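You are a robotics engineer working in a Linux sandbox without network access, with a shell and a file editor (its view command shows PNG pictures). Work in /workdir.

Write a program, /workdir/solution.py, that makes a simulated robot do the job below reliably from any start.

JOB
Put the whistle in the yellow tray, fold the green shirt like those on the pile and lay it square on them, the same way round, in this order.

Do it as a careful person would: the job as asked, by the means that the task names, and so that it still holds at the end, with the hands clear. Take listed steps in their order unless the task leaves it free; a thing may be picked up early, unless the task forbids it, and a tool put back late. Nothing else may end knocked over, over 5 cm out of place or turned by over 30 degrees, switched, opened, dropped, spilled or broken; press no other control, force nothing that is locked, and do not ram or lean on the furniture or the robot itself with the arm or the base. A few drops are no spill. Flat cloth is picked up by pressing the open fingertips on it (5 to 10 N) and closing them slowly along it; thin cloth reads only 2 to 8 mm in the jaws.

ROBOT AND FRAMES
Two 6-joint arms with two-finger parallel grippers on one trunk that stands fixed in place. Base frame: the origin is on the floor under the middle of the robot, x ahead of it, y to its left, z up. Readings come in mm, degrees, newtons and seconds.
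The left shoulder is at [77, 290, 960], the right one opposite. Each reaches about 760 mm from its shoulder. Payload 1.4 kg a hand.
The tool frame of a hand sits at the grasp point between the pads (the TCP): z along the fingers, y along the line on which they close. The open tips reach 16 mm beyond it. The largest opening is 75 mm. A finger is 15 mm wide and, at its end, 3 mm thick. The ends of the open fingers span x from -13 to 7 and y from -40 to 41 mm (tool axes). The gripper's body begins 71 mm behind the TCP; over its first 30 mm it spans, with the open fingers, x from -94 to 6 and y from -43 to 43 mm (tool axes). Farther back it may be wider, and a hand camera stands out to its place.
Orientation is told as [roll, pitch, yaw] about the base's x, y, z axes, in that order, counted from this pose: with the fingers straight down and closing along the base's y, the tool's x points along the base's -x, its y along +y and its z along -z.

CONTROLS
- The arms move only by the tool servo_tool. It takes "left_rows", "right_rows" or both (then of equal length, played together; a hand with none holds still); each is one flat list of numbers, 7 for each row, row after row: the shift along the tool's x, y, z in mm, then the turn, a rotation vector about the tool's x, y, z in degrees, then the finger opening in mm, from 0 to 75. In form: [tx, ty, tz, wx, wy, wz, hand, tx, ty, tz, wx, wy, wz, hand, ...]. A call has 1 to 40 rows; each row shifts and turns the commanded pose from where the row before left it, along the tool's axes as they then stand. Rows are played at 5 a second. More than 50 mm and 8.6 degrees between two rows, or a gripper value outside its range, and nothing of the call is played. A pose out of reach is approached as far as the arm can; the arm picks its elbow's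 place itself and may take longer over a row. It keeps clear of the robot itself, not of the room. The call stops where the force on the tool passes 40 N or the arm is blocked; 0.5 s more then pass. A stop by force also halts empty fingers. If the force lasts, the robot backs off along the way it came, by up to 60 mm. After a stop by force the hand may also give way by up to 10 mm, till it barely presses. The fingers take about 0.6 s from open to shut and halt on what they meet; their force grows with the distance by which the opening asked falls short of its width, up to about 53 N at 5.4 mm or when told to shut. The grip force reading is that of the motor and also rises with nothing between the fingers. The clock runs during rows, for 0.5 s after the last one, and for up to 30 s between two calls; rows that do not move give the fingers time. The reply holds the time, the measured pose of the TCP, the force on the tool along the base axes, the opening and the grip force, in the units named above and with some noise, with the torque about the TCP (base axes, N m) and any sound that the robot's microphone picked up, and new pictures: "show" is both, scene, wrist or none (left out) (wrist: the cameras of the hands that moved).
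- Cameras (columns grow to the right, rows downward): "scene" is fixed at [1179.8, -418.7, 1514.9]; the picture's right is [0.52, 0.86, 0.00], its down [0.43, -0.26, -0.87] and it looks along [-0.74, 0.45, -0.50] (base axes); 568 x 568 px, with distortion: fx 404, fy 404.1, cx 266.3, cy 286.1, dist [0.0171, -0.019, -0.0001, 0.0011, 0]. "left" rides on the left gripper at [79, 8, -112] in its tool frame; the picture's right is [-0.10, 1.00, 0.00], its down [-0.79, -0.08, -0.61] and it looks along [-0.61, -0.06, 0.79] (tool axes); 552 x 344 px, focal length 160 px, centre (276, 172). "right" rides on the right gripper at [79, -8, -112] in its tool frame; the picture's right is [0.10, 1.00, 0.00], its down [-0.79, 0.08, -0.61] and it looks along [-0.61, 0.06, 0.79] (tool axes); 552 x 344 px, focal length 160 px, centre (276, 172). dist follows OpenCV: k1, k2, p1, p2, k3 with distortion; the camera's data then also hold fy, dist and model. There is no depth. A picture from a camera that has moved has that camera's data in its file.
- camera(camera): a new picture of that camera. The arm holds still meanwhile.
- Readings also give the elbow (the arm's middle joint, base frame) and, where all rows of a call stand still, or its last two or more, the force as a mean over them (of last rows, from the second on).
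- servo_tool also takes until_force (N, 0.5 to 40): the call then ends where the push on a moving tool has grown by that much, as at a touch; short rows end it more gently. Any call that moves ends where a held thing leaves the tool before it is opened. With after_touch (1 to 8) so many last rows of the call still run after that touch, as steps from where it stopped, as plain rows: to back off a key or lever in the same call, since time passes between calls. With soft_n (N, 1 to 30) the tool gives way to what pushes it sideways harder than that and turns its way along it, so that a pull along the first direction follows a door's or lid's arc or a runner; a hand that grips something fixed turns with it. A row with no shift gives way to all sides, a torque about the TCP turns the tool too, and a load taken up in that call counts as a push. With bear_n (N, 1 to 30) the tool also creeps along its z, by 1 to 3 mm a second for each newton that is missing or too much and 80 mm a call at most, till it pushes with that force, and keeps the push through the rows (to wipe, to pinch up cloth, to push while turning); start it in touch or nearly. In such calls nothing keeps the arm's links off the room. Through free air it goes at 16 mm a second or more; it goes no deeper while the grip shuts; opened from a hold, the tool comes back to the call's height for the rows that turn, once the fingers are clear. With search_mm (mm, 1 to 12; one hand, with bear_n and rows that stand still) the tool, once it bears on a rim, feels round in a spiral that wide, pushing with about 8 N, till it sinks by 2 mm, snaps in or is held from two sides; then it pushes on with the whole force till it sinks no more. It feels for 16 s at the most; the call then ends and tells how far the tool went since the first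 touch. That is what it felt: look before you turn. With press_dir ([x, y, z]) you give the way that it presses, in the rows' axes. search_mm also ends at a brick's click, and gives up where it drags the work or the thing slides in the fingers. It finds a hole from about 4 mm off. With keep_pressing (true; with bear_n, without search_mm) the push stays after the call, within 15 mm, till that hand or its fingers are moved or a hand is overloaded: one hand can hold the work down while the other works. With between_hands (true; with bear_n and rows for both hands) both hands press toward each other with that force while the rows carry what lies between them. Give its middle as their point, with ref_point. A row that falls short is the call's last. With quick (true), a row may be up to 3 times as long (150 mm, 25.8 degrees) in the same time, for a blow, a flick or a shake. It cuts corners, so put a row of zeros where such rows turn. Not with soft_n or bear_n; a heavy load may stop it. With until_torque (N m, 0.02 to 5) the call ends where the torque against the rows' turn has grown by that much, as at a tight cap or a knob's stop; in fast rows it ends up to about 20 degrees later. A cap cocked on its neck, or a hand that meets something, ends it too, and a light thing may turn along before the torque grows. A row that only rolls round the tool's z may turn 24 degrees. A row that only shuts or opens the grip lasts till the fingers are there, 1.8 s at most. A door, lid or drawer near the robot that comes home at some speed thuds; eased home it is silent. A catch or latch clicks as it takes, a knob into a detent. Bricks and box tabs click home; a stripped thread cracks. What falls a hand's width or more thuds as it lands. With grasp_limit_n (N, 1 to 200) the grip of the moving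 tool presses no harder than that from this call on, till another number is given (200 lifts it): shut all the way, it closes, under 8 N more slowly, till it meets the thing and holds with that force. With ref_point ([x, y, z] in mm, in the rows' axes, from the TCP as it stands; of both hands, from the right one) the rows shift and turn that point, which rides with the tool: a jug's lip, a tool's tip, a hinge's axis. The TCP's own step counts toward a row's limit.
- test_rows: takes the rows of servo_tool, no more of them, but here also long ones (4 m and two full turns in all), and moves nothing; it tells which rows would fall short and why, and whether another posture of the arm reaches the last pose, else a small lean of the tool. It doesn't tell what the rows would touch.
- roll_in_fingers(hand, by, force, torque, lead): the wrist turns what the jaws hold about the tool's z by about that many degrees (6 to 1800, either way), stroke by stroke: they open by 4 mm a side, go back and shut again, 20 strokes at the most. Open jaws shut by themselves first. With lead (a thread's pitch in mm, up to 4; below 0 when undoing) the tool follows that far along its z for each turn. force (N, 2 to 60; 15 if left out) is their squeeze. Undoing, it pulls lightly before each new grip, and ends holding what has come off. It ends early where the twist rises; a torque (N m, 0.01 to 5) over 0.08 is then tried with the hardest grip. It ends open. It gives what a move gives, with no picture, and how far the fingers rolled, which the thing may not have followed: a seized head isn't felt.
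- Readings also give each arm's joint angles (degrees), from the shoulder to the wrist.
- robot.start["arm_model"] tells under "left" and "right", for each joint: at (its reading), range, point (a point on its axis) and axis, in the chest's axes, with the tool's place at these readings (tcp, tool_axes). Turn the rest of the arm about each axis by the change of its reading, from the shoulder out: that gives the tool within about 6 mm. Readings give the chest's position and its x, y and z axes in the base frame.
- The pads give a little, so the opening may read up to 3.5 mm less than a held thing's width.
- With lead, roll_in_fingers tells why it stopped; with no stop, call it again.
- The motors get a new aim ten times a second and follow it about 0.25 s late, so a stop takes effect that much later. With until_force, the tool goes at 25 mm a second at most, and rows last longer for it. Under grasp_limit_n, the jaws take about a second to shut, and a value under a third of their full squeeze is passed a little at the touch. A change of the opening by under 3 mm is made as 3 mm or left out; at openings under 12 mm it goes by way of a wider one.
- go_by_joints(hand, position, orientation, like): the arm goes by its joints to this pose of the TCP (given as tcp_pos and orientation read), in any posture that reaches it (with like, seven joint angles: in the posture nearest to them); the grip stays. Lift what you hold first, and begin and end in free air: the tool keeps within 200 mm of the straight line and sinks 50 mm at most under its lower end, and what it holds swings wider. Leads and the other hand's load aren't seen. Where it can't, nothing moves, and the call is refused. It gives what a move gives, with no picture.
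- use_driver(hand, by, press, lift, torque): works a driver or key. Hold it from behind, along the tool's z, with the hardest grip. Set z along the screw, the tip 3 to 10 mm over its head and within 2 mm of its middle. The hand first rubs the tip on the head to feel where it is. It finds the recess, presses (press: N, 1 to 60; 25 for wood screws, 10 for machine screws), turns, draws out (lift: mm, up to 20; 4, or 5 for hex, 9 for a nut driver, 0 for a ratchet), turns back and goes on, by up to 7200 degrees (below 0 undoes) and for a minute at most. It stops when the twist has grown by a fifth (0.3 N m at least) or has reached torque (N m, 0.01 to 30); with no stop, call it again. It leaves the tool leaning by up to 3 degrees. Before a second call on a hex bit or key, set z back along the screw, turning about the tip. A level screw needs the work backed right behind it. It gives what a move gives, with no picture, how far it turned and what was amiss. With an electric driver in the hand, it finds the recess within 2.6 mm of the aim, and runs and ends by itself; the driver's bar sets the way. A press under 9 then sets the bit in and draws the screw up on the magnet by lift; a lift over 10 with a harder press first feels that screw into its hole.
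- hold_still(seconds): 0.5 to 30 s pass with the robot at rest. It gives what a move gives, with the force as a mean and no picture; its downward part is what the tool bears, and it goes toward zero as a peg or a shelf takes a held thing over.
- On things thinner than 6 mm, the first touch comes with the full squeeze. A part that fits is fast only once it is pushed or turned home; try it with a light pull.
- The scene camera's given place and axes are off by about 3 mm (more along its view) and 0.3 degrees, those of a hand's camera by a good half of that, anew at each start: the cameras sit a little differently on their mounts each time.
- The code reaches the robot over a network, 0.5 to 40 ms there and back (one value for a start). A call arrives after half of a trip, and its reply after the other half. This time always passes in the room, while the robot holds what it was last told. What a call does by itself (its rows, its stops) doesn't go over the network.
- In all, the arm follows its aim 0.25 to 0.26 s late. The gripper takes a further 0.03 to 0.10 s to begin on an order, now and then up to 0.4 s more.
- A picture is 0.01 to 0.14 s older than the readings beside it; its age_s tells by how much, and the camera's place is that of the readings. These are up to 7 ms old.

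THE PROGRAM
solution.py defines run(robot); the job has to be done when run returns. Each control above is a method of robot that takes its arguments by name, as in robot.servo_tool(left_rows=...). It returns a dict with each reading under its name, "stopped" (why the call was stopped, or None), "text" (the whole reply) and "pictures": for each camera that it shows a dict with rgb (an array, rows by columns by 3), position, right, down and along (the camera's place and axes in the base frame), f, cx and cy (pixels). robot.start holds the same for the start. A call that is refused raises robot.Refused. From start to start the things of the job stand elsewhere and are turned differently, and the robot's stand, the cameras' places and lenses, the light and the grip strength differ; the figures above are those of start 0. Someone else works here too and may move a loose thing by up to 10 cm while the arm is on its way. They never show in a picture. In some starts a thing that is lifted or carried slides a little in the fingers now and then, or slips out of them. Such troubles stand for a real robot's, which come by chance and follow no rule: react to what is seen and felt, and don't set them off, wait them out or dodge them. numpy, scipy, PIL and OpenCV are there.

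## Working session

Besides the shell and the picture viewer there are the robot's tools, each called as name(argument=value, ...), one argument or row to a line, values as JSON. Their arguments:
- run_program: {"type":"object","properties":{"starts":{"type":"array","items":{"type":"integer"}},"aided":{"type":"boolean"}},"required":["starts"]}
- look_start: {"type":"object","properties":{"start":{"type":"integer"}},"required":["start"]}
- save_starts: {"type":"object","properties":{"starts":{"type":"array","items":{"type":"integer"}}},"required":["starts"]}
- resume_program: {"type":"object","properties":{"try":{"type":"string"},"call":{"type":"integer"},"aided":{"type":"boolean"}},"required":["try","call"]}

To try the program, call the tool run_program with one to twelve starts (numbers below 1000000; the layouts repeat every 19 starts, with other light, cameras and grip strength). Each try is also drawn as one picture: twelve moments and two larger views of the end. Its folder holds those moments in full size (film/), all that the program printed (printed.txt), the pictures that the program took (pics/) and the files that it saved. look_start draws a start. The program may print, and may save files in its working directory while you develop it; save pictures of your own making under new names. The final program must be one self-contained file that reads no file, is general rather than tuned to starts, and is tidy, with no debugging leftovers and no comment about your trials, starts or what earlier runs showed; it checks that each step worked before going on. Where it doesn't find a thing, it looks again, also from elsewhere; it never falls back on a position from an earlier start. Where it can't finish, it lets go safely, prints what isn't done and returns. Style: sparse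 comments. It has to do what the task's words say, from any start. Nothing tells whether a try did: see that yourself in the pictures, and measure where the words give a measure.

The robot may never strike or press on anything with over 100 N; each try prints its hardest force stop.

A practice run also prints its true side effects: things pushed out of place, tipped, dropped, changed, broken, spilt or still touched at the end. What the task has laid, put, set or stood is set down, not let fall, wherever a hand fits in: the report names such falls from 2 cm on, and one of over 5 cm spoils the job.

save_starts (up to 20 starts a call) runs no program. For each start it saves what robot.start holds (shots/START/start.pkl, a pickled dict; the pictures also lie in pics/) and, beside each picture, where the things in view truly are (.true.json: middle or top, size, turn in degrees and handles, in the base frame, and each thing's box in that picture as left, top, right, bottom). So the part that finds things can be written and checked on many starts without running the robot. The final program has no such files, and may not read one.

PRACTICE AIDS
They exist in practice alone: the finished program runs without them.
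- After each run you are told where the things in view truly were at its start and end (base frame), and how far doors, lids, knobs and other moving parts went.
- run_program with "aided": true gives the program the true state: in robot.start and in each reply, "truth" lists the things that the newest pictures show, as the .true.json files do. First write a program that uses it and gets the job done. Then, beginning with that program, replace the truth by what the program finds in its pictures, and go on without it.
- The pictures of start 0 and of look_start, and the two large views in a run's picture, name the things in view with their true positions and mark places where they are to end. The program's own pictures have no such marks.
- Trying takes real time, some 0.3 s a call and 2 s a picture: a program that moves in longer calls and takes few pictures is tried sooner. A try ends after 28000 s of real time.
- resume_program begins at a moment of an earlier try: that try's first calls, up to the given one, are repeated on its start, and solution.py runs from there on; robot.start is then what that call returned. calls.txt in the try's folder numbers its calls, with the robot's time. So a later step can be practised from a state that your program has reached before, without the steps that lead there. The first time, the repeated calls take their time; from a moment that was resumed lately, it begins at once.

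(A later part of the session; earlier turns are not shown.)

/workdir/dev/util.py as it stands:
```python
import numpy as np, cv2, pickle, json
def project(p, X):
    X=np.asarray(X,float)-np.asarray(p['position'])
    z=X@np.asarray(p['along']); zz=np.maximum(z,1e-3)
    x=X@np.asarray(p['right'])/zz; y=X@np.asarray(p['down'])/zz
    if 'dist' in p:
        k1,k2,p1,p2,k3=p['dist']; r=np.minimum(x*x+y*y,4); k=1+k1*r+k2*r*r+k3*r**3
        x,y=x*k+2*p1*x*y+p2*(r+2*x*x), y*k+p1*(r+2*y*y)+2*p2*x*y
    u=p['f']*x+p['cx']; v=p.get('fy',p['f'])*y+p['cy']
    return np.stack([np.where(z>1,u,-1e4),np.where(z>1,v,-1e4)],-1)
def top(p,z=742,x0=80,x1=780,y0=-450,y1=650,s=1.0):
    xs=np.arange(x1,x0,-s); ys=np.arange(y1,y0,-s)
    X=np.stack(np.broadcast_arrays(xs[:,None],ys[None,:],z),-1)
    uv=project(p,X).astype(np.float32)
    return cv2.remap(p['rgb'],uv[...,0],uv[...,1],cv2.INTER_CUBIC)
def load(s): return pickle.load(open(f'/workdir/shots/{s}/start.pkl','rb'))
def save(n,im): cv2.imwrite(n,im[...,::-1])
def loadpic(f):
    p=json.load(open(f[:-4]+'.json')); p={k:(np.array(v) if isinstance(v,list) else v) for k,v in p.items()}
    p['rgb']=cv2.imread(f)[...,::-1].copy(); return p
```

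```bash
cd /workdir/runs/003_start0; ls . pics film; cat calls.txt | cut -c1-200; grep -E "cmd|stopped|STOP|^\[|^\{" printed.txt | cut -c1-400
```

```text
.:
calls.txt
film
film.png
pics
printed.txt
solution.py

film:
00_0s.png
01_5s.png
02_5s.png
03_8s.png
04_12s.png
05_16s.png
06_16s.png
07_18s.png
08_20s.png
09_23s.png
10_23s.png
11_23s.png

pics:
000_left.json
000_left.png
000_right.json
000_right.png
000_scene.json
000_scene.png
008_left.json
008_left.png
008_scene.json
008_scene.png
010_left.json
010_left.png
010_scene.json
010_scene.png
011_left.json
011_left.png
011_scene.json
011_scene.png
012_left.json
012_left.png
012_scene.json
012_scene.png
013_left.json
013_left.png
013_scene.json
013_scene.png
014_left.json
014_left.png
014_scene.json
014_scene.png
1 1.0 s servo_tool
2 1.9 s servo_tool
3 2.9 s servo_tool
4 5.2 s servo_tool
5 6.2 s servo_tool
6 7.1 s servo_tool
7 8.0 s servo_tool
8 10.7 s servo_tool
9 12.5 s servo_tool
10 16.2 s servo_tool
11 17.6 s servo_tool
12 19.8 s servo_tool
13 22.5 s servo_tool
[{'name': 'whistle', 'centre': [573.0, -120.0, 749.0], 'size': [55.0, 23.0, 18.0], 'yaw': -167.0, 'tilt': 0, 'foot_top_z': [740.0, 758.0]}, {'name': 'tray', 'top': [574.0, -224.0, 744.0], 'size': [104.0, 104.0], 'yaw': -87.0}, {'name': 'green soccer shirt', 'centre': [415.0, 237.0, 742.0], 'corners': [[222.0, 402.0, 742.0], [199.0, 102.0, 742.0], [498.0, 0.0, 743.0], [533.0, 459.0, 743.0]], 'top_z
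zero         t=1.0 l cmd [311.2 120.  952.5] err [-0.1 -0.1  0. ] rot [0. 0. 0.] F [-0.7, 0.0, -0.2] w 74.9 gf 0.1
zero         t=1.9 l cmd [311.2 120.  952.5] err [ 0.  -0.1  0. ] rot [0. 0. 0.] F [-0.2, 0.1, -0.2] w 74.9 gf 0.1
zero         t=2.9 l cmd [311.2 120.  952.5] err [ 0.  -0.1  0. ] rot [0. 0. 0.] F [0.5, -0.6, 0.2] w 74.9 gf 0.1
move         t=5.2 l cmd [400. 330. 850.] err [-0.3  1.3  1.6] rot [0.1 0.1 0.3] F [-6.2, -0.5, 0.4] w 40.0 gf 0.1
zero         t=6.2 l cmd [400. 330. 850.] err [-0.2  1.2  1.6] rot [0.1 0.1 0.3] F [-0.8, -0.8, 1.9] w 40.0 gf 0.1
zero         t=7.1 l cmd [400. 330. 850.] err [-0.2  1.2  1.6] rot [0.1 0.1 0.3] F [-0.8, 1.0, 0.9] w 40.0 gf 0.0
move         t=8.0 l cmd [400. 330. 790.] err [0.8 1.4 1. ] rot [0.2 0.  0.2] F [1.4, -0.3, 1.7] w 40.0 gf 0.0
STOPPED stopped in row 11 (left hand): the force on the tool changed by as much as was asked; the commanded pose now lies on the row's line, as far along as the tool got
touch        t=10.7 l cmd [400. 330. 740.] err [-0.5  0.7 19. ] rot [0.2 0.2 0.2] F [2.6, -0.1, 0.4] w 40.0 gf 0.1
stopped in row 11 (left hand): the force on the tool changed by as much as was asked; the commanded pose now lies on the row's line, as far along as the tool got
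bear         t=12.5 l cmd [399.5 330.7 759. ] err [ 0.2 -0.3 -2.2] rot [-0.   0.1  0. ] F [-1.4, 0.3, 9.4] w 40.0 gf 0.1
STOPPED stopped in row 8 (left hand): the held thing left the tool; the commanded pose is now the measured one
pinch        t=16.2 l cmd [399.5 330.7 759. ] err [-2.   1.2 -1. ] rot [ 0.4  0.9 -0.4] F [-3.8, 0.4, 4.2] w 8.3 gf 1.9
stopped in row 8 (left hand): the held thing left the tool; the commanded pose is now the measured one
lift         t=17.6 l cmd [397.5 331.9 818. ] err [ 0.1  0.6 -2.1] rot [-0.1 -0.2  0. ] F [0.6, 0.5, -2.1] w 3.2 gf 34.3
lift         t=19.8 l cmd [397.5 271.9 918. ] err [ 0.6  1.4 -2.1] rot [-0.2 -0.3 -0.2] F [0.3, 1.0, -4.1] w 3.2 gf 34.5
lift         t=22.5 l cmd [ 397.5  211.9 1068. ] err [-1.   0.6 -2. ] rot [-0.2 -0.1 -0.2] F [-0.6, 1.1, -0.8] w 3.2 gf 34.7
{'name': 'green soccer shirt', 'centre': [411.0, 210.0, 917.0], 'corners': [[382.0, 303.0, 932.0], [309.0, 180.0, 862.0], [420.0, 118.0, 800.0], [504.0, 241.0, 892.0]], 'top_z': 1067.0, 'own_corners': [[368.0, 251.0, 888.0], [347.0, 164.0, 771.0], [470.0, 164.0, 741.0], [385.0, 292.0, 927.0]], 'lies_open': 0.17, 'neck': [488.0, 199.0, 873.0]}
```

View /workdir/runs/003_start0/film.png

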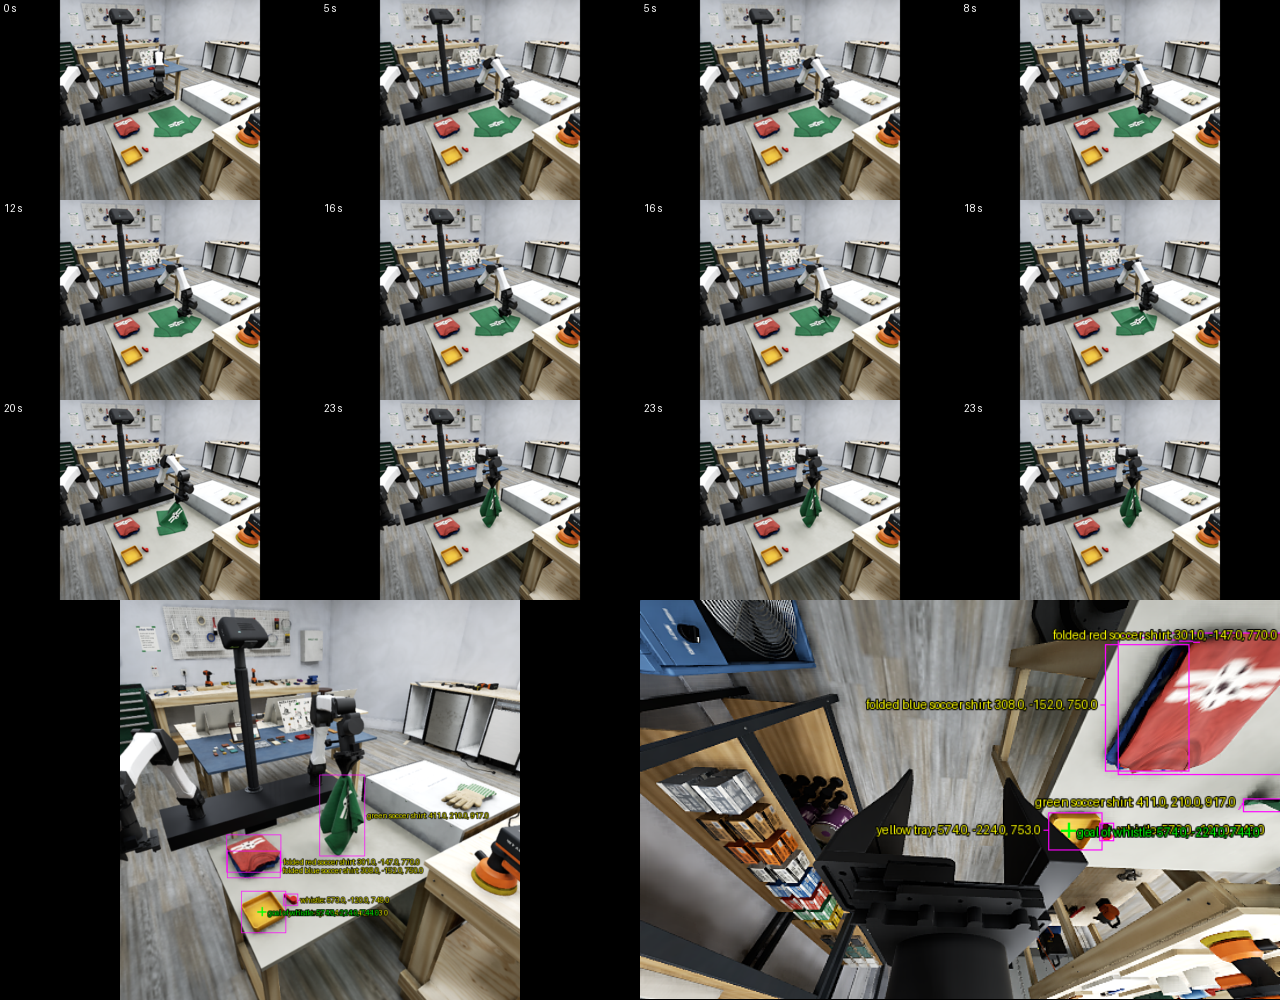

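```bash
cd /workdir/dev; cat > sheet.py <<'E'
import sys,glob,cv2,numpy as np
from util import *
# usage: sheet.py run mode [ids]   mode: s (scene crop), t (top view), l / r (wrist)
run=glob.glob(f'/workdir/runs/{int(sys.argv[1]):03d}_*')[0] if sys.argv[1].isdigit() else sys.argv[1]
ims=[]
ids=[int(a) for a in sys.argv[3:]]
for f in sorted(glob.glob(run+'/pics/*.png')):
    n,cam=f.split('/')[-1][:-4].split('_')[:2]
    if ids and int(n) not in ids: continue
    for m in sys.argv[2]:
        if {'s':'scene','t':'scene','l':'left','r':'right'}[m]!=cam: continue
        p=loadpic(f)
        if m=='t': im=top(p,742,110,760,-400,560,960/552)
        elif m=='s':
            uv=project(p,[[x,y,z] for x in(170,650) for y in(-280,460) for z in (740,900)]); a=uv.min(0);b=uv.max(0);c=(a+b)/2;k=min(552/(b-a)[0],374/(b-a)[1])
            im=cv2.warpAffine(p['rgb'],np.array([[k,0,276-k*c[0]],[0,k,187-k*c[1]]]),(552,374),flags=cv2.INTER_CUBIC)
        else: im=p['rgb']
        o=np.zeros((374,552,3),np.uint8); o[:min(374,im.shape[0]),:min(552,im.shape[1])]=im[:374,:552]
        cv2.putText(o,n+m,(4,18),0,.6,(255,0,255),2); ims.append(o)
C=3 if len(ims)>4 else 2
while len(ims)%C: ims.append(ims[0]*0)
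save('/workdir/dev/t.png',np.vstack([np.hstack(ims[i:i+C]) for i in range(0,len(ims),C)]))
E
python3 sheet.py 3 sl 10 11 12 13 14
```

```text
(no output)
```

View /workdir/dev/t.png

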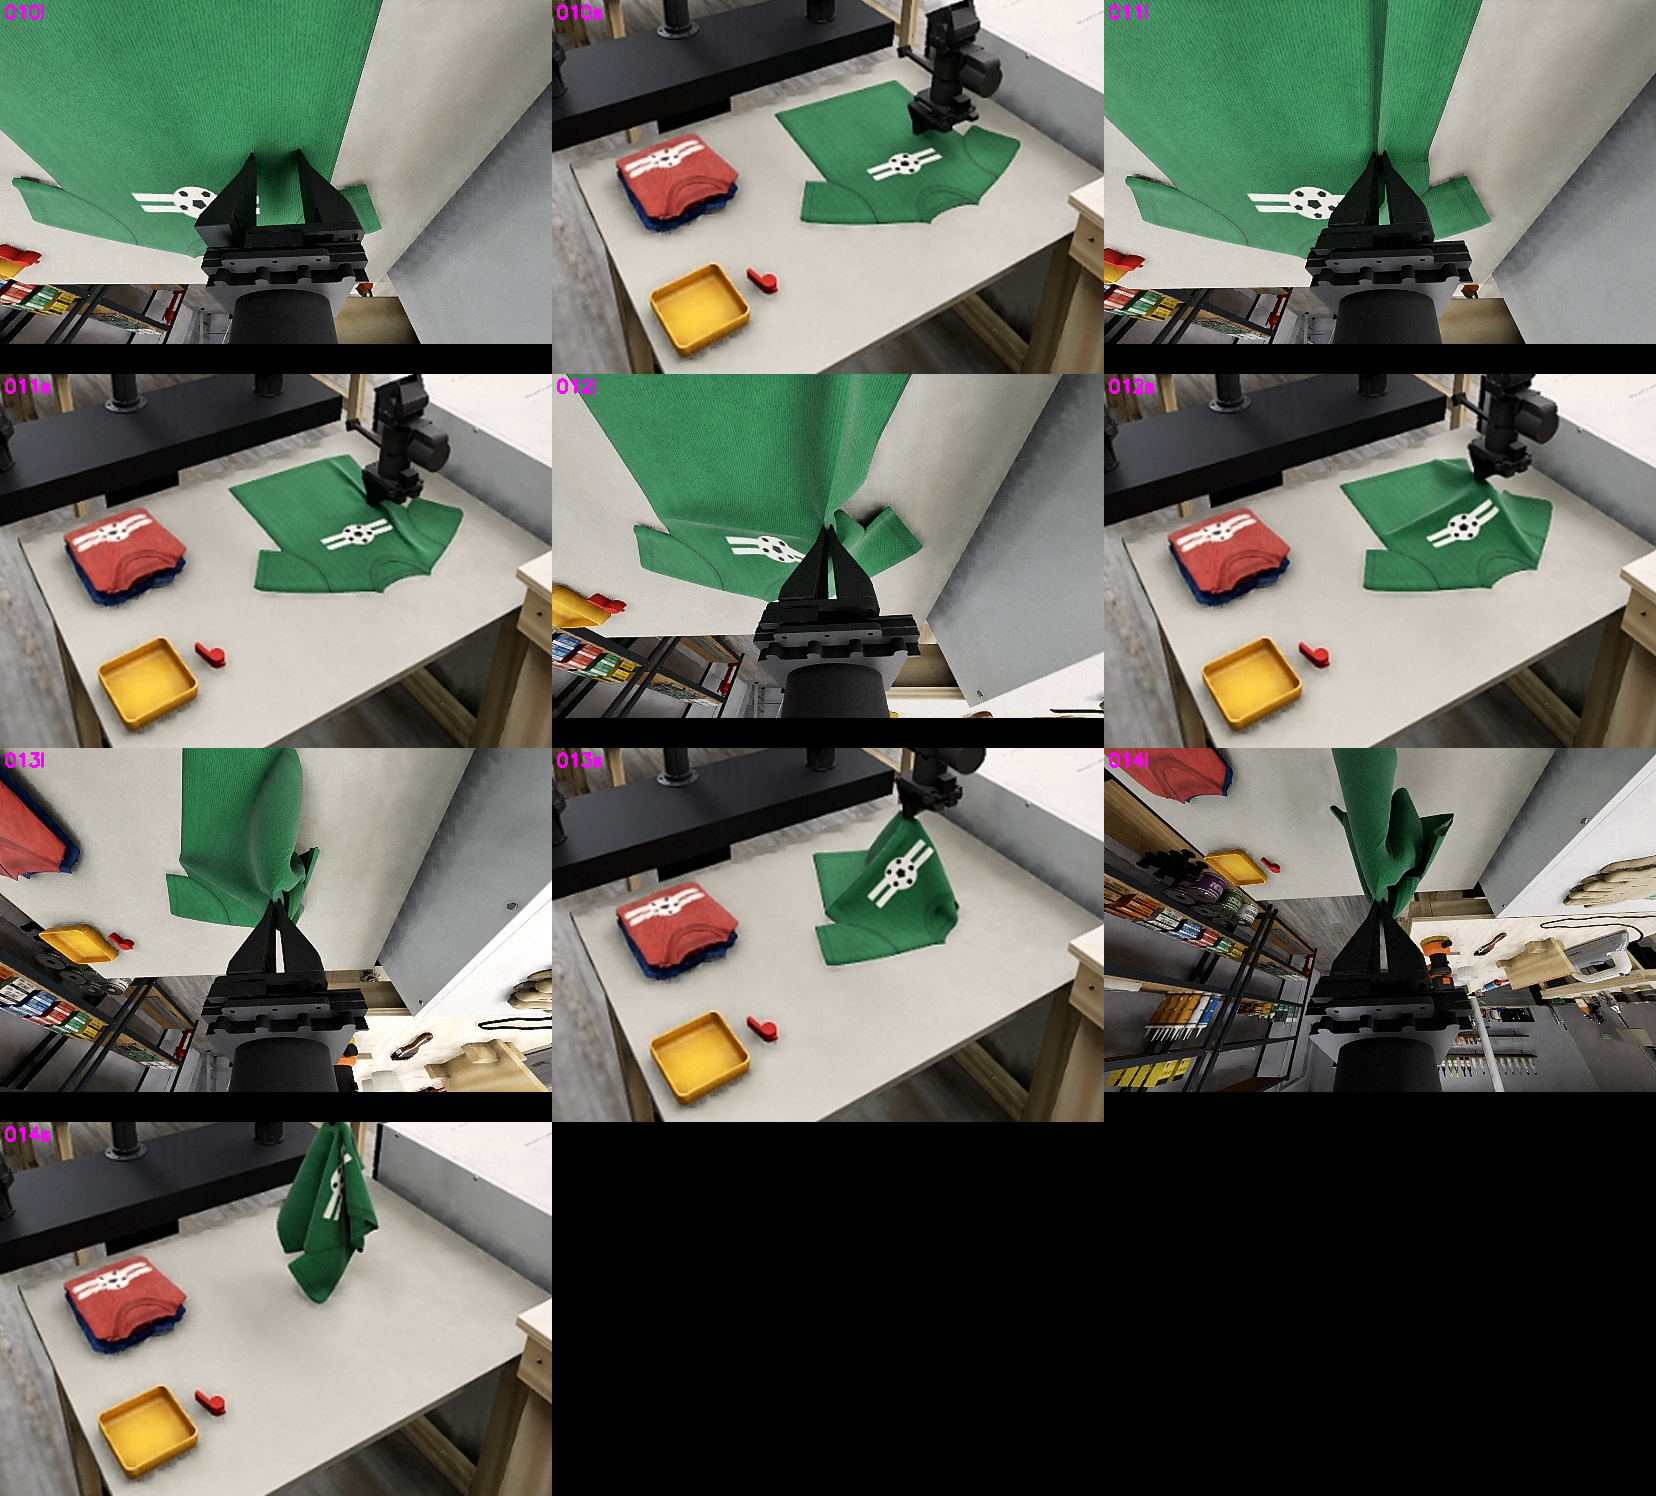

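```bash
cd /workdir/dev; cat > base.py <<'E'
import numpy as np, cv2, time
from scipy.spatial.transform import Rotation as Rot
np.set_printoptions(precision=1,suppress=True,linewidth=160)
L,R='left','right'
R0=np.diag([-1.,1,-1]); Z=np.array([0,0,1.])
def ori(r,p,y): return Rot.from_euler('xyz',[r,p,y],degrees=True).as_matrix()@R0
def eul(M): return Rot.from_matrix(M@R0).as_euler('xyz',degrees=True)
def rv(M): return Rot.from_matrix(M).as_rotvec(degrees=True)
def rm(w): return Rot.from_rotvec(w,degrees=True).as_matrix()
def wrap(a): return (a+180)%360-180
BASE={L:np.array([60,300.,960]),R:np.array([60,-300.,960])}
def joints(h,p,M):
    W=p-166.3*M[:,2]-44*M[:,0]-BASE[h]
    az=np.arctan2(W[1],W[0]); e=np.array([np.cos(az),np.sin(az),0]); n=np.cross(Z,e)
    z=M[:,2]; a=np.arctan2(z@e,z[2])%(2*np.pi)
    r=W@e-74*np.sin(a)-20; t=W[2]-74*np.cos(a); D=np.hypot(r,t)
    if D>508 or D<120: return None
    bend=np.pi-np.arccos((264**2+252.3**2-D*D)/(2*264*252.3))
    j2=np.arctan2(r,t)-np.arccos((264**2+D*D-252.3**2)/(2*264*D))
    j3=np.degrees(bend)+13.8; j4=np.degrees(a-j2)-j3
    k=np.cross(n,e*np.sin(a)+Z*np.cos(a))
    j6=np.degrees(np.arctan2(M[:,1]@k,M[:,0]@k))
    return np.array([np.degrees(az),np.degrees(j2),j3,j4,np.degrees(np.arcsin(z@n)),j6])
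def ok(h,p,M):
    q=joints(h,p,M)
    return q is not None and q[2]<168 and abs(q[3])<83 and abs(q[4])<80 and abs(q[5])<112
def lean(h,p,M,t):
    d=p-BASE[h]; ax=np.cross(d,Z); return rm(ax/np.linalg.norm(ax)*t)@M
def least_lean(h,p,M):
    for t in np.arange(0,90,1.):
        if ok(h,p,lean(h,p,M,t)): return t
    print('unreachable',h,p); return 45.
def pinch_ori(h,p,yaw,w=.6):
    best=None
    for dy in range(-90,91,5):
        for pit in range(0,42,3):
            c=(w*dy)**2+pit**2
            if (best is None or c<best[0]) and ok(h,p,ori(0,-pit,yaw+dy)) and ok(h,p+25*Z,ori(0,-pit,yaw+dy)): best=(c,pit,yaw+dy)
    print('pinch ori',h,p,best)
    return ori(0,-best[1],best[2])
class Bot:
    def __init__(s,robot):
        s.r=robot; s.last=robot.start; s.g={h:min(75,s.last[h+'_gripper_width']) for h in (L,R)}; s.nom={h:s.rot(h) for h in (L,R)}
    def pos(s,h): return np.array(s.last[h+'_tcp_pos'])
    def rot(s,h): return ori(*s.last[h+'_orientation'])
    def tip(s,h): return s.pos(h)+16*s.rot(h)[:,2]
    def play(s,paths,show=None,**kw):
        N=len(next(iter(paths.values())))
        cur={h:(s.pos(h),s.rot(h)) for h in paths}
        rows={h:[] for h in paths}
        for i in range(N):
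            n=max(int(np.ceil(max(np.linalg.norm(paths[h][i][0]-cur[h][0])/45,np.linalg.norm(rv(cur[h][1].T@paths[h][i][1]))/8,1e-6))) for h in paths)
            for h in paths:
                p,M,g=paths[h][i]; w=rv(cur[h][1].T@M)/n; d=(p-cur[h][0])/n; Q=cur[h][1]
                for _ in range(n):
                    rows[h].append([*(Q.T@d),*w,g]); Q=Q@rm(w)
                cur[h]=(p,M); s.g[h]=g
        N=len(rows[h])
        for i in range(0,N,40):
            k=dict(kw)
            if show and i+40>=N: k['show']=show
            s.last=s.r.servo_tool(**{h+'_rows':[float(v) for r in rows[h][i:i+40] for v in r] for h in rows},**k)
            if s.last['stopped']: print('STOPPED',s.last['stopped']); break
        if 'short' in s.last['text'] or 'reach' in s.last['text']: print('TEXT',s.last['text'].split('chest axes')[1][55:])
        return s.last
    def carry(s,way,end=None,grip=None,step=25,**kw):
        """way: hand -> fingertip waypoints; end: hand -> nominal orientation at the end"""
        pts={h:np.array([s.tip(h)]+[np.array(p,float) for p in w]) for h,w in way.items()}
        seg=np.max([np.linalg.norm(np.diff(P,axis=0),axis=1) for P in pts.values()],axis=0)
        ts=np.concatenate([i+np.arange(1,n+1)/n for i,n in enumerate(np.maximum(1,np.ceil(seg/step)).astype(int))])
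        paths={}
        for h,P in pts.items():
            X=np.stack([np.interp(ts,np.arange(len(P)),P[:,k]) for k in range(3)],1)
            M0=s.nom[h]; M1=(end or {}).get(h,M0); w=rv(M1@M0.T); n=len(X)
            Ms=[rm(w*(i+1)/n)@M0 for i in range(n)]
            t=np.array([least_lean(h,x+16*Z,M) for x,M in zip(X,Ms)])
            t=np.max(t[None,:]-3*abs(np.arange(n)[:,None]-np.arange(n)[None,:]),axis=1)
            Ms=[lean(h,x,M,a) for x,M,a in zip(X,Ms,t)]
            g=s.g[h] if grip is None else grip
            paths[h]=[(x-16*M[:,2],M,g) for x,M in zip(X,Ms)]; s.nom[h]=M1
        return s.play(paths,**kw)
    def fingers(s,hs,gs,**kw):
        s.last=s.r.servo_tool(**{h+'_rows':[float(v) for g in gs for v in (0,0,0,0,0,0,g)] for h in hs},**kw)
        for h in hs: s.g[h]=gs[-1]
        if s.last['stopped']: print('STOPPED',s.last['stopped'])
    def pinch(s,at,yaw,opening=30,z=742,force=7,w=.6):
        M={h:pinch_ori(h,np.array([*p,z+16]),yaw[h],w) for h,p in at.items()}
        s.carry({h:[[*p,max(z+70,min(s.tip(h)[2],900))],[*p,z+50]] for h,p in at.items()},end=M,grip=opening,step=45)
        s.carry({h:[[*p,z+10]] for h,p in at.items()},step=15)
        for h in at:
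            d=[float(v) for v in s.rot(h).T@-Z]
            s.fingers([h],[opening]*5,bear_n=force,press_dir=d); s.log('bear',h)
            s.fingers([h],list(np.linspace(opening,0,7)[1:]),bear_n=force,press_dir=d)
            s.fingers([h],[0,0]); s.log('pinched',h)
    def release(s,hs,opening=25,away=None):
        s.log('release',*hs)
        s.fingers(hs,[opening/2,opening,opening])
        s.carry({h:[s.tip(h)+20*Z+(away or {}).get(h,0),s.tip(h)+70*Z+(away or {}).get(h,0)] for h in hs},step=15)
    def park(s,**kw):
        s.carry({L:[[250,430,950]],R:[[250,-400,950]]},end={L:ori(0,0,0),R:ori(0,0,0)},step=45,**kw)
    def snap(s,cam='scene'):
        r=s.r.camera(camera=cam); return r
    def log(s,tag,*hs):
        for h in hs:
            print(f"{tag:10s} t={s.last['time']:.1f} {h[0]} tip",s.tip(h),'ori',s.last[h+'_orientation'],'F',s.last.get(h+'_mean force',s.last[h+'_wrist_force']),'w',s.last[h+'_gripper_width'],'gf',s.last[h+'_finger_force'])
def thing(r,name):
    return next((t for t in r['truth'] if t['name']==name),None)
def shirt_frame(t):
    c=np.array(t['own_corners'])[:,:2]; o=(c[0]+c[1])/2; v=(c[0]-c[1]); v/=np.linalg.norm(v); u=np.array([v[1],-v[0]])
    return o,u,v
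def ang(u): return np.degrees(np.arctan2(u[1],u[0]))
def report(r):
    t=thing(r,'green soccer shirt'); print({k:t[k] for k in t if k!='name'} if t else None)
E
cat > e2.py <<'E'
def run(robot):
    t0=time.time()
    b=Bot(robot); f=robot.start['pictures']['scene']['f']
    zlay=abs(f-503.9)<1
    o,u,v=shirt_frame(thing(robot.start,'green soccer shirt'))
    pile=thing(robot.start,'folded red soccer shirt'); pc=np.array(pile['centre'][:2]); pa=pile['yaw']+90
    U={R:15,L:352}
    b.pinch({h:o+u*U[h]-90*v for h in U},{L:ang(u),R:ang(u)})
    yf=pc[1]+130; T=742
    def line(y,z,x0=195): return {h:[x0+U[h],y,T+z] for h in U}
    def way(*ps): return {h:[p[h] for p in ps] for h in U}
    up={h:[*(o+u*U[h]+(-90+60)*v),T+110] for h in U}
    if not zlay:
        b.carry(way(up,line(yf+230,165)),show='both'); b.log('up',L,R)
        b.carry(way(line(yf+170,120),line(yf+100,50)),step=15,show='scene')
        b.carry(way(line(yf+40,35),line(yf,8)),step=15,show='scene')
        b.release([L,R]); b.park(show='scene'); report(b.last)
        b.pinch({h:np.array([195+U[h],yf+180]) for h in U},{L:0,R:0})
        b.carry(way(line(yf+140,70),line(yf+40,150)),step=15,show='both'); b.log('up',L,R)
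        b.carry(way(line(yf+70,115),line(yf+135,50)),step=15,show='scene')
        b.carry(way(line(yf+180,35),line(yf+210,8)),step=15,show='scene')
        yf+=30
    else:
        b.carry(way(up,line(yf+150,240),line(yf+10,335)),show='both'); b.log('up',L,R)
        b.carry(way(line(yf+50,300),line(yf+110,230),line(yf+190,175)),step=15,show='scene')
        b.carry(way(line(yf+130,130),line(yf+60,55)),step=15,show='scene')
        b.carry(way(line(yf+20,35),line(yf-5,8)),step=15,show='scene')
    b.release([L,R]); b.park(show='scene'); report(b.last)
    b.pinch({R:np.array([195+195,yf+18]),L:np.array([195+195,yf+162])},{L:0,R:0})
    def mid(c,a,z): 
        w=np.array([-np.sin(np.radians(a)),np.cos(np.radians(a))]); return {L:[*(c+72*w),z],R:[*(c-72*w),z]}
    c0=np.array([390,yf+90]); pu=np.array([np.cos(np.radians(pa)),np.sin(np.radians(pa))])
    b.carry(way(mid(c0,0,T+120),mid(c0,0,T+260)),step=15,show='both'); b.log('up',L,R)
    b.carry(way(mid(pc+pu*130,pa,781+215)),step=20,show='scene')
    b.carry(way(mid(pc+pu*80,pa,781+175),mid(pc-pu*30,pa,781+70),mid(pc-pu*95,pa,781+15)),step=15,show='scene')
    b.release([L,R]); b.park(show='scene'); report(b.last)
    print('wall',time.time()-t0)
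E
cat base.py e2.py > ../solution.py; python3 -c "
exec(open('base.py').read())
print(joints(L,np.array([311.2,120,952.5]),ori(-.3,.1,-.2)), joints(R,np.array([335.6,-513.6,952.3]),ori(-.6,-.1,-.2)))
t=time.time();pinch_ori(R,np.array([185,207,758.]),0);pinch_ori(R,np.array([210,230,758.]),0);pinch_ori(L,np.array([547,50,758.]),0);print(time.time()-t)
"
```

```text
[-31.2  16.3  92.2  71.4  -0.3  31. ] [-33.6  24.8  80.6  74.2  -0.4  33.4]
pinch ori right [185. 207. 758.] (81.0, 0, -15)
pinch ori right [210. 230. 758.] (657.0, 24, 15)
pinch ori left [547.  50. 758.] (324.0, 18, 0)
0.0315401554107666
```

run_program(
  starts=[0,5],
  aided=true,
)

```text
start 0: the program ran to its end; ended at 100 s after 42 calls; force stops 0; side effects: none; picture: runs/004_start0/film.png
truly, at the start (base frame, mm): whistle middle [573.0, -120.0, 749.0], turned -167.0 degrees; tray top [574.0, -224.0, 744.0], turned -87.0 degrees; green soccer shirt middle [415.0, 237.0, 742.0], its own corners (two of the hem, then the upper outer ends) [[222.0, 402.0, 742.0], [199.0, 102.0, 742.0], [498.0, 0.0, 743.0], [533.0, 459.0, 743.0]], the middle of its top edge [594.0, 223.0, 742.0], 100% lying open; folded red soccer shirt middle [301.0, -147.0, 770.0], turned -85.0 degrees; folded blue soccer shirt middle [308.0, -152.0, 750.0], turned -87.0 degrees; yellow tray middle [574.0, -224.0, 753.0], turned -87.0 degrees
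truly, at the end (base frame, mm): whistle middle [573.0, -120.0, 749.0], turned -167.0 degrees; tray top [574.0, -224.0, 744.0], turned -87.0 degrees; green soccer shirt middle [315.0, -60.0, 782.0], its own corners (two of the hem, then the upper outer ends) [[357.0, -8.0, 741.0], [315.0, -56.0, 762.0], [397.0, -141.0, 794.0], [450.0, -27.0, 742.0]], the middle of its top edge [366.0, -38.0, 781.0], 25% lying open; folded red soccer shirt middle [301.0, -147.0, 770.0], turned -85.0 degrees; folded blue soccer shirt middle [308.0, -152.0, 750.0], turned -87.0 degrees; bar drawing middle [310.0, 780.0, 876.0], its own corners [[188.0, 907.0, 876.0], [217.0, 630.0, 877.0], [432.0, 653.0, 876.0], [403.0, 930.0, 876.0]], 100% lying open; bar unit top drawer middle [332.0, 780.0, 793.0], slid to 0.0 (shut 0.0, open 420.0); yellow tray middle [574.0, -224.0, 753.0], turned -87.0 degrees
truly, parts that move: bar unit top drawer slides from 0 (shut) to 420 (open) mm: 0 at the start, 0 to 0 on the way, 0 at the end
 pose is now the measured one
TEXT tops so far: 1
bear       t=31.2 r tip [210.1 156.2 748.1] ori [-0.1, 0.1, -0.1] F [-0.6, -2.14, 3.83] w 29.9 gf 0.0
pinched    t=39.5 r tip [208.8 160.8 747.1] ori [1.0, 0.7, -0.1] F [1.24, 0.29, 9.77] w 2.9 gf 18.2
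bear       t=41.0 l tip [542.8 166.  746.3] ori [-0.2, -5.9, 4.8] F [-3.11, 1.1, 1.12] w 29.9 gf 0.0
pinched    t=45.1 l tip [542.2 166.  741.2] ori [-0.1, -5.9, 4.8] F [-5.09, 1.86, 9.39] w 2.2 gf 53.5
TEXT .0001, 1.0]]
stops so far: 1
up         t=45.9 l tip [542.3 164.8 742.2] ori [-0.1, -5.8, 4.7] F [-8.9, 3.4, 6.2] w 2.2 gf 53.6
up         t=45.9 r tip [208.9 160.8 747.1] ori [1.0, 0.7, -0.1] F [0.5, -0.3, 9.8] w 2.9 gf 17.9
TEXT 1.0]]
stops so far: 1
TEXT tops so far: 1
release    t=47.4 l tip [543.2 163.3 749.3] ori [0.0, -5.8, 5.0] F [4.6, -2.1, -2.5] w 2.2 gf 52.8
release    t=47.4 r tip [210.  149.3 751.6] ori [-0.7, -0.3, -0.1] F [-1.1, -4.5, -0.4] w 2.9 gf 18.1
TEXT tops so far: 1
{'centre': [412.0, 223.0, 743.0], 'corners': [[221.0, 383.0, 742.0], [200.0, 101.0, 742.0], [497.0, 4.0, 741.0], [535.0, 435.0, 743.0]], 'top_z': 756.0, 'own_corners': [[221.0, 383.0, 742.0], [200.0, 101.0, 742.0], [497.0, 4.0, 741.0], [535.0, 435.0, 743.0]], 'lies_open': 0.99, 'neck': [586.0, 203.0, 742.0]}
pinch ori right [390.  31. 758.] (0.0, 0, 0)
pinch ori left [390. 175. 758.] (0.0, 0, 0)
bear       t=59.5 r tip [389.9  32.1 741.5] ori [0.4, 0.2, 0.0] F [-1.6, -1.26, 3.91] w 29.5 gf 0.0
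pinched    t=62.1 r tip [390.8  36.7 740.8] ori [1.4, -0.1, -0.1] F [4.03, 3.65, 10.22] w 0.0 gf 40.5
bear       t=63.7 l tip [389.7 175.3 740.9] ori [0.0, 0.3, 0.1] F [-1.53, -0.06, 4.83] w 29.9 gf 0.1
pinched    t=77.0 l tip [387.2 175.8 740.7] ori [0.3, 1.0, 0.2] F [-0.54, -0.05, 9.64] w 3.2 gf 52.8
up         t=81.3 l tip [388.9 175.6 996.5] ori [-2.3, -7.2, 0.2] F [-2.2, 0.5, -3.2] w 2.9 gf 52.4
up         t=81.3 r tip [391.2  32.7 992.8] ori [10.4, -11.8, -0.9] F [-2.3, -1.3, -1.4] w 0.0 gf 41.2
release    t=89.5 l tip [202.7 -88.9 797.6] ori [-1.0, -0.5, -0.3] F [3.0, -2.5, 0.2] w 2.9 gf 53.4
release    t=89.5 r tip [ 210.5 -229.5  797.1] ori [-0.1, 0.3, 0.6] F [2.7, -0.1, 0.1] w 0.0 gf 40.7
{'centre': [315.0, -60.0, 782.0], 'corners': [[227.0, -19.0, 748.0], [194.0, -87.0, 791.0], [379.0, -149.0, 782.0], [450.0, -15.0, 742.0]], 'top_z': 820.0, 'own_corners': [[357.0, -8.0, 741.0], [315.0, -56.0, 762.0], [397.0, -141.0, 794.0], [450.0, -27.0, 742.0]], 'lies_open': 0.25, 'neck': [366.0, -38.0, 781.0]}
wall 408.18502020835876

start 5: the program ran to its end; ended at 53 s after 29 calls; force stops 0; side effects: none; picture: runs/004_start5/film.png
truly, at the start (base frame, mm): whistle middle [586.0, -102.0, 749.0], turned -101.0 degrees; tray top [552.0, -244.0, 744.0], turned -86.0 degrees; green soccer shirt middle [401.0, 193.0, 742.0], its own corners (two of the hem, then the upper outer ends) [[198.0, 347.0, 742.0], [193.0, 46.0, 742.0], [498.0, -39.0, 743.0], [506.0, 421.0, 743.0]], the middle of its top edge [581.0, 190.0, 742.0], 100% lying open; folded red soccer shirt middle [299.0, -187.0, 770.0], turned -96.0 degrees; folded blue soccer shirt middle [304.0, -194.0, 750.0], turned -98.0 degrees; yellow tray middle [552.0, -244.0, 753.0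], turned -86.0 degrees
truly, at the end (base frame, mm): whistle middle [586.0, -102.0, 749.0], turned -101.0 degrees; tray top [552.0, -244.0, 744.0], turned -86.0 degrees; green soccer shirt middle [400.0, 195.0, 742.0], its own corners (two of the hem, then the upper outer ends) [[198.0, 347.0, 742.0], [197.0, 46.0, 742.0], [487.0, -34.0, 741.0], [506.0, 421.0, 742.0]], the middle of its top edge [581.0, 190.0, 742.0], 100% lying open; folded red soccer shirt middle [299.0, -187.0, 770.0], turned -96.0 degrees; folded blue soccer shirt middle [304.0, -194.0, 750.0], turned -98.0 degrees; bar drawing middle [310.0, 730.0, 876.0], its own corners [[188.0, 857.0, 876.0], [217.0, 580.0, 877.0], [432.0, 603.0, 876.0], [403.0, 880.0, 876.0]], 100% lying open; bar unit top drawer middle [332.0, 730.0, 793.0], slid to 0.0 (shut 0.0, open 420.0); yellow tray middle [552.0, -244.0, 753.0], turned -86.0 degrees; bar unit second drawer middle [329.0, 730.0, 653.0], slid to 0.0 (shut 0.0, open 420.0)
truly, parts that move: orbital sander switch slides from 0 (shut) to 13 (open) mm: 0 at the start, 0 to 0 on the way, 0 at the end; bar unit top drawer slides from 0 (shut) to 420 (open) mm: 0 at the start, 0 to 0 on the way, 0 at the end; bar unit second drawer slides from 0 (shut) to 420 (open) mm: 0 at the start, 0 to 0 on the way, 0 at the end
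 ori left [546.  100.7 758. ] (144.0, 12, np.float64(-0.9516696081786067))
TEXT 
TEXT 
bear       t=5.9 r tip [214.4  70.2 853.1] ori [1.6, -1.1, -0.6] F [-0.09, -3.76, 3.47] w 30.2 gf 0.1
pinched    t=9.3 r tip [214.7  70.4 832.2] ori [1.0, -1.1, -0.6] F [-0.6, -1.77, 0.27] w 0.0 gf 40.0
bear       t=10.9 l tip [530.4 100.9 846.3] ori [-0.4, -13.2, -1.9] F [6.43, -2.51, 0.8] w 30.2 gf 0.0
pinched    t=13.8 l tip [529.6 100.9 824.7] ori [-0.6, -13.3, -1.8] F [0.31, 0.16, -0.25] w 0.0 gf 40.4
TEXT 
up         t=14.5 l tip [538.4 118.2 832.9] ori [-0.1, -12.6, -0.6] F [-12.8, 6.6, -0.2] w 0.0 gf 40.4
up         t=14.5 r tip [210.1  71.  833.7] ori [-2.3, 1.1, -0.9] F [-4.0, -12.7, -4.3] w 0.0 gf 40.5
TEXT 
TEXT 
TEXT 
release    t=17.0 l tip [535.7 112.3 837.2] ori [0.0, -12.4, -1.1] F [11.0, -4.2, 0.1] w 0.0 gf 40.3
release    t=17.0 r tip [213.5  73.8 833.9] ori [3.9, -1.9, -0.8] F [1.6, 4.8, 0.3] w 0.0 gf 40.1
TEXT 
{'centre': [401.0, 193.0, 742.0], 'corners': [[506.0, 421.0, 743.0], [198.0, 347.0, 742.0], [193.0, 46.0, 742.0], [498.0, -39.0, 743.0]], 'top_z': 749.0, 'own_corners': [[198.0, 347.0, 742.0], [193.0, 46.0, 742.0], [498.0, -39.0, 743.0], [506.0, 421.0, 743.0]], 'lies_open': 1.0, 'neck': [581.0, 190.0, 742.0]}
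pinch ori right [390. -39. 758.] (0.0, 0, 0)
pinch ori left [390. 105. 758.] (0.0, 0, 0)
TEXT 
bear       t=27.9 r tip [389.9 -38.  740.3] ori [0.0, -0.1, 0.0] F [-2.56, -1.32, 4.54] w 30.0 gf 0.1
pinched    t=30.6 r tip [387.7 -47.6 739.8] ori [-2.2, 0.5, 0.6] F [-1.12, -4.72, 10.94] w 0.0 gf 37.2
bear       t=32.2 l tip [390.1 104.8 746. ] ori [0.1, -0.1, 0.0] F [-1.27, 0.89, 2.22] w 30.0 gf 0.0
pinched    t=35.9 l tip [389.9 102.9 740.3] ori [-0.2, 0.6, 0.2] F [-1.79, 0.94, 10.42] w 0.0 gf 40.1
TEXT 
up         t=38.2 l tip [388.  105.4 843.3] ori [0.4, -0.6, -0.1] F [1.4, -0.1, -2.5] w 0.0 gf 40.5
up         t=38.2 r tip [394.6 -36.8 854.5] ori [1.6, -0.7, -0.4] F [-0.4, -0.3, -0.8] w 0.0 gf 38.1
TEXT 
TEXT 
release    t=46.3 l tip [ 221.4 -106.6  802.2] ori [0.1, 0.4, 0.2] F [1.4, -2.0, 1.0] w 0.0 gf 39.8
release    t=46.3 r tip [ 220.9 -253.   816.5] ori [-0.4, -0.1, 0.4] F [2.9, 0.1, -0.5] w 0.0 gf 37.8
{'centre': [400.0, 195.0, 742.0], 'corners': [[506.0, 421.0, 742.0], [198.0, 347.0, 742.0], [197.0, 46.0, 742.0], [487.0, -34.0, 741.0]], 'top_z': 749.0, 'own_corners': [[198.0, 347.0, 742.0], [197.0, 46.0, 742.0], [487.0, -34.0, 741.0], [506.0, 421.0, 742.0]], 'lies_open': 1.0, 'neck': [581.0, 190.0, 742.0]}
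wall 66.89717626571655
```

```bash
cd /workdir/runs; grep -E "STOP" 004_start0/printed.txt | cut -c1-300; echo; head -12 004_start5/printed.txt | cut -c1-300; grep STOP 004_start5/printed.txt | cut -c1-300; ls -la --time-style=full-iso 004_start0/printed.txt 004_start5/printed.txt; head -20 004_start0/printed.txt | cut -c1-200; cd ../dev; python3 sheet.py ../runs/004_start0 s
```

```text
STOPPED stopped in row 13 (left hand): the arm was blocked (arm near the other arm); the commanded pose is now the measured one

pinch ori right [209.  106.3 758. ] (0.0, 0, np.float64(-0.9516696081786067))
pinch ori left [546.  100.7 758. ] (144.0, 12, np.float64(-0.9516696081786067))
TEXT 
TEXT 
bear       t=5.9 r tip [214.4  70.2 853.1] ori [1.6, -1.1, -0.6] F [-0.09, -3.76, 3.47] w 30.2 gf 0.1
pinched    t=9.3 r tip [214.7  70.4 832.2] ori [1.0, -1.1, -0.6] F [-0.6, -1.77, 0.27] w 0.0 gf 40.0
bear       t=10.9 l tip [530.4 100.9 846.3] ori [-0.4, -13.2, -1.9] F [6.43, -2.51, 0.8] w 30.2 gf 0.0
pinched    t=13.8 l tip [529.6 100.9 824.7] ori [-0.6, -13.3, -1.8] F [0.31, 0.16, -0.25] w 0.0 gf 40.4
TEXT 
up         t=14.5 l tip [538.4 118.2 832.9] ori [-0.1, -12.6, -0.6] F [-12.8, 6.6, -0.2] w 0.0 gf 40.4
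up         t=14.5 r tip [210.1  71.  833.7] ori [-2.3, 1.1, -0.9] F [-4.0, -12.7, -4.3] w 0.0 gf 40.5
TEXT 
-rw-r--r-- 1 agent agent 3993 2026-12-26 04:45:16.331064446 +0000 004_start0/printed.txt
-rw-r--r-- 1 agent agent 2583 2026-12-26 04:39:35.167079768 +0000 004_start5/printed.txt
pinch ori right [218.6 161.1 758. ] (0.0, 0, np.float64(-4.384100262394946))
pinch ori left [554.6 135.4 758. ] (144.0, 12, np.float64(-4.384100262394946))
TEXT 
TEXT 
bear       t=6.2 r tip [230.8  89.1 862. ] ori [0.0, -0.1, -4.7] F [0.3, 0.32, 1.79] w 29.5 gf 0.0
pinched    t=9.9 r tip [230.8  89.3 832.3] ori [-0.3, 0.0, -4.8] F [0.2, 0.22, 1.39] w 0.0 gf 36.0
bear       t=11.4 l tip [529.8 134.  857.3] ori [-0.1, -12.0, -4.7] F [8.95, -3.32, 0.95] w 29.5 gf 0.0
pinched    t=14.9 l tip [529.7 135.2 829.3] ori [0.1, -12.1, -4.7] F [1.71, -0.86, 1.0] w 0.0 gf 36.4
TEXT 
up         t=15.8 l tip [540.4 154.9 836.8] ori [0.1, -12.3, -4.5] F [-9.3, 1.5, -1.4] w 0.0 gf 36.6
up         t=15.8 r tip [228.9 119.9 836.1] ori [0.7, -0.4, -4.1] F [0.9, 2.5, 0.3] w 0.0 gf 36.1
TEXT 
TEXT 
release    t=17.4 l tip [541.7 154.7 841.7] ori [-0.2, -12.3, -4.4] F [-3.0, 0.8, -0.7] w 0.0 gf 37.2
release    t=17.4 r tip [225.1 112.9 831.6] ori [-0.2, 0.0, -4.5] F [4.3, 8.6, -1.1] w 0.0 gf 35.9
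TEXT 
{'centre': [415.0, 237.0, 742.0], 'corners': [[222.0, 402.0, 742.0], [199.0, 102.0, 742.0], [498.0, 0.0, 743.0], [533.0, 459.0, 743.0]], 'top_z': 749.0, 'own_corners': [[222.0, 402.0, 742.0], [199.0, 
pinch ori right [210. 163. 758.] (0.0, 0, 0)
pinch ori left [547. 163. 758.] (45.0, 6, 5)
STOPPED stopped in row 13 (left hand): the arm was blocked (arm near the other arm); the commanded pose is now the measured one
```

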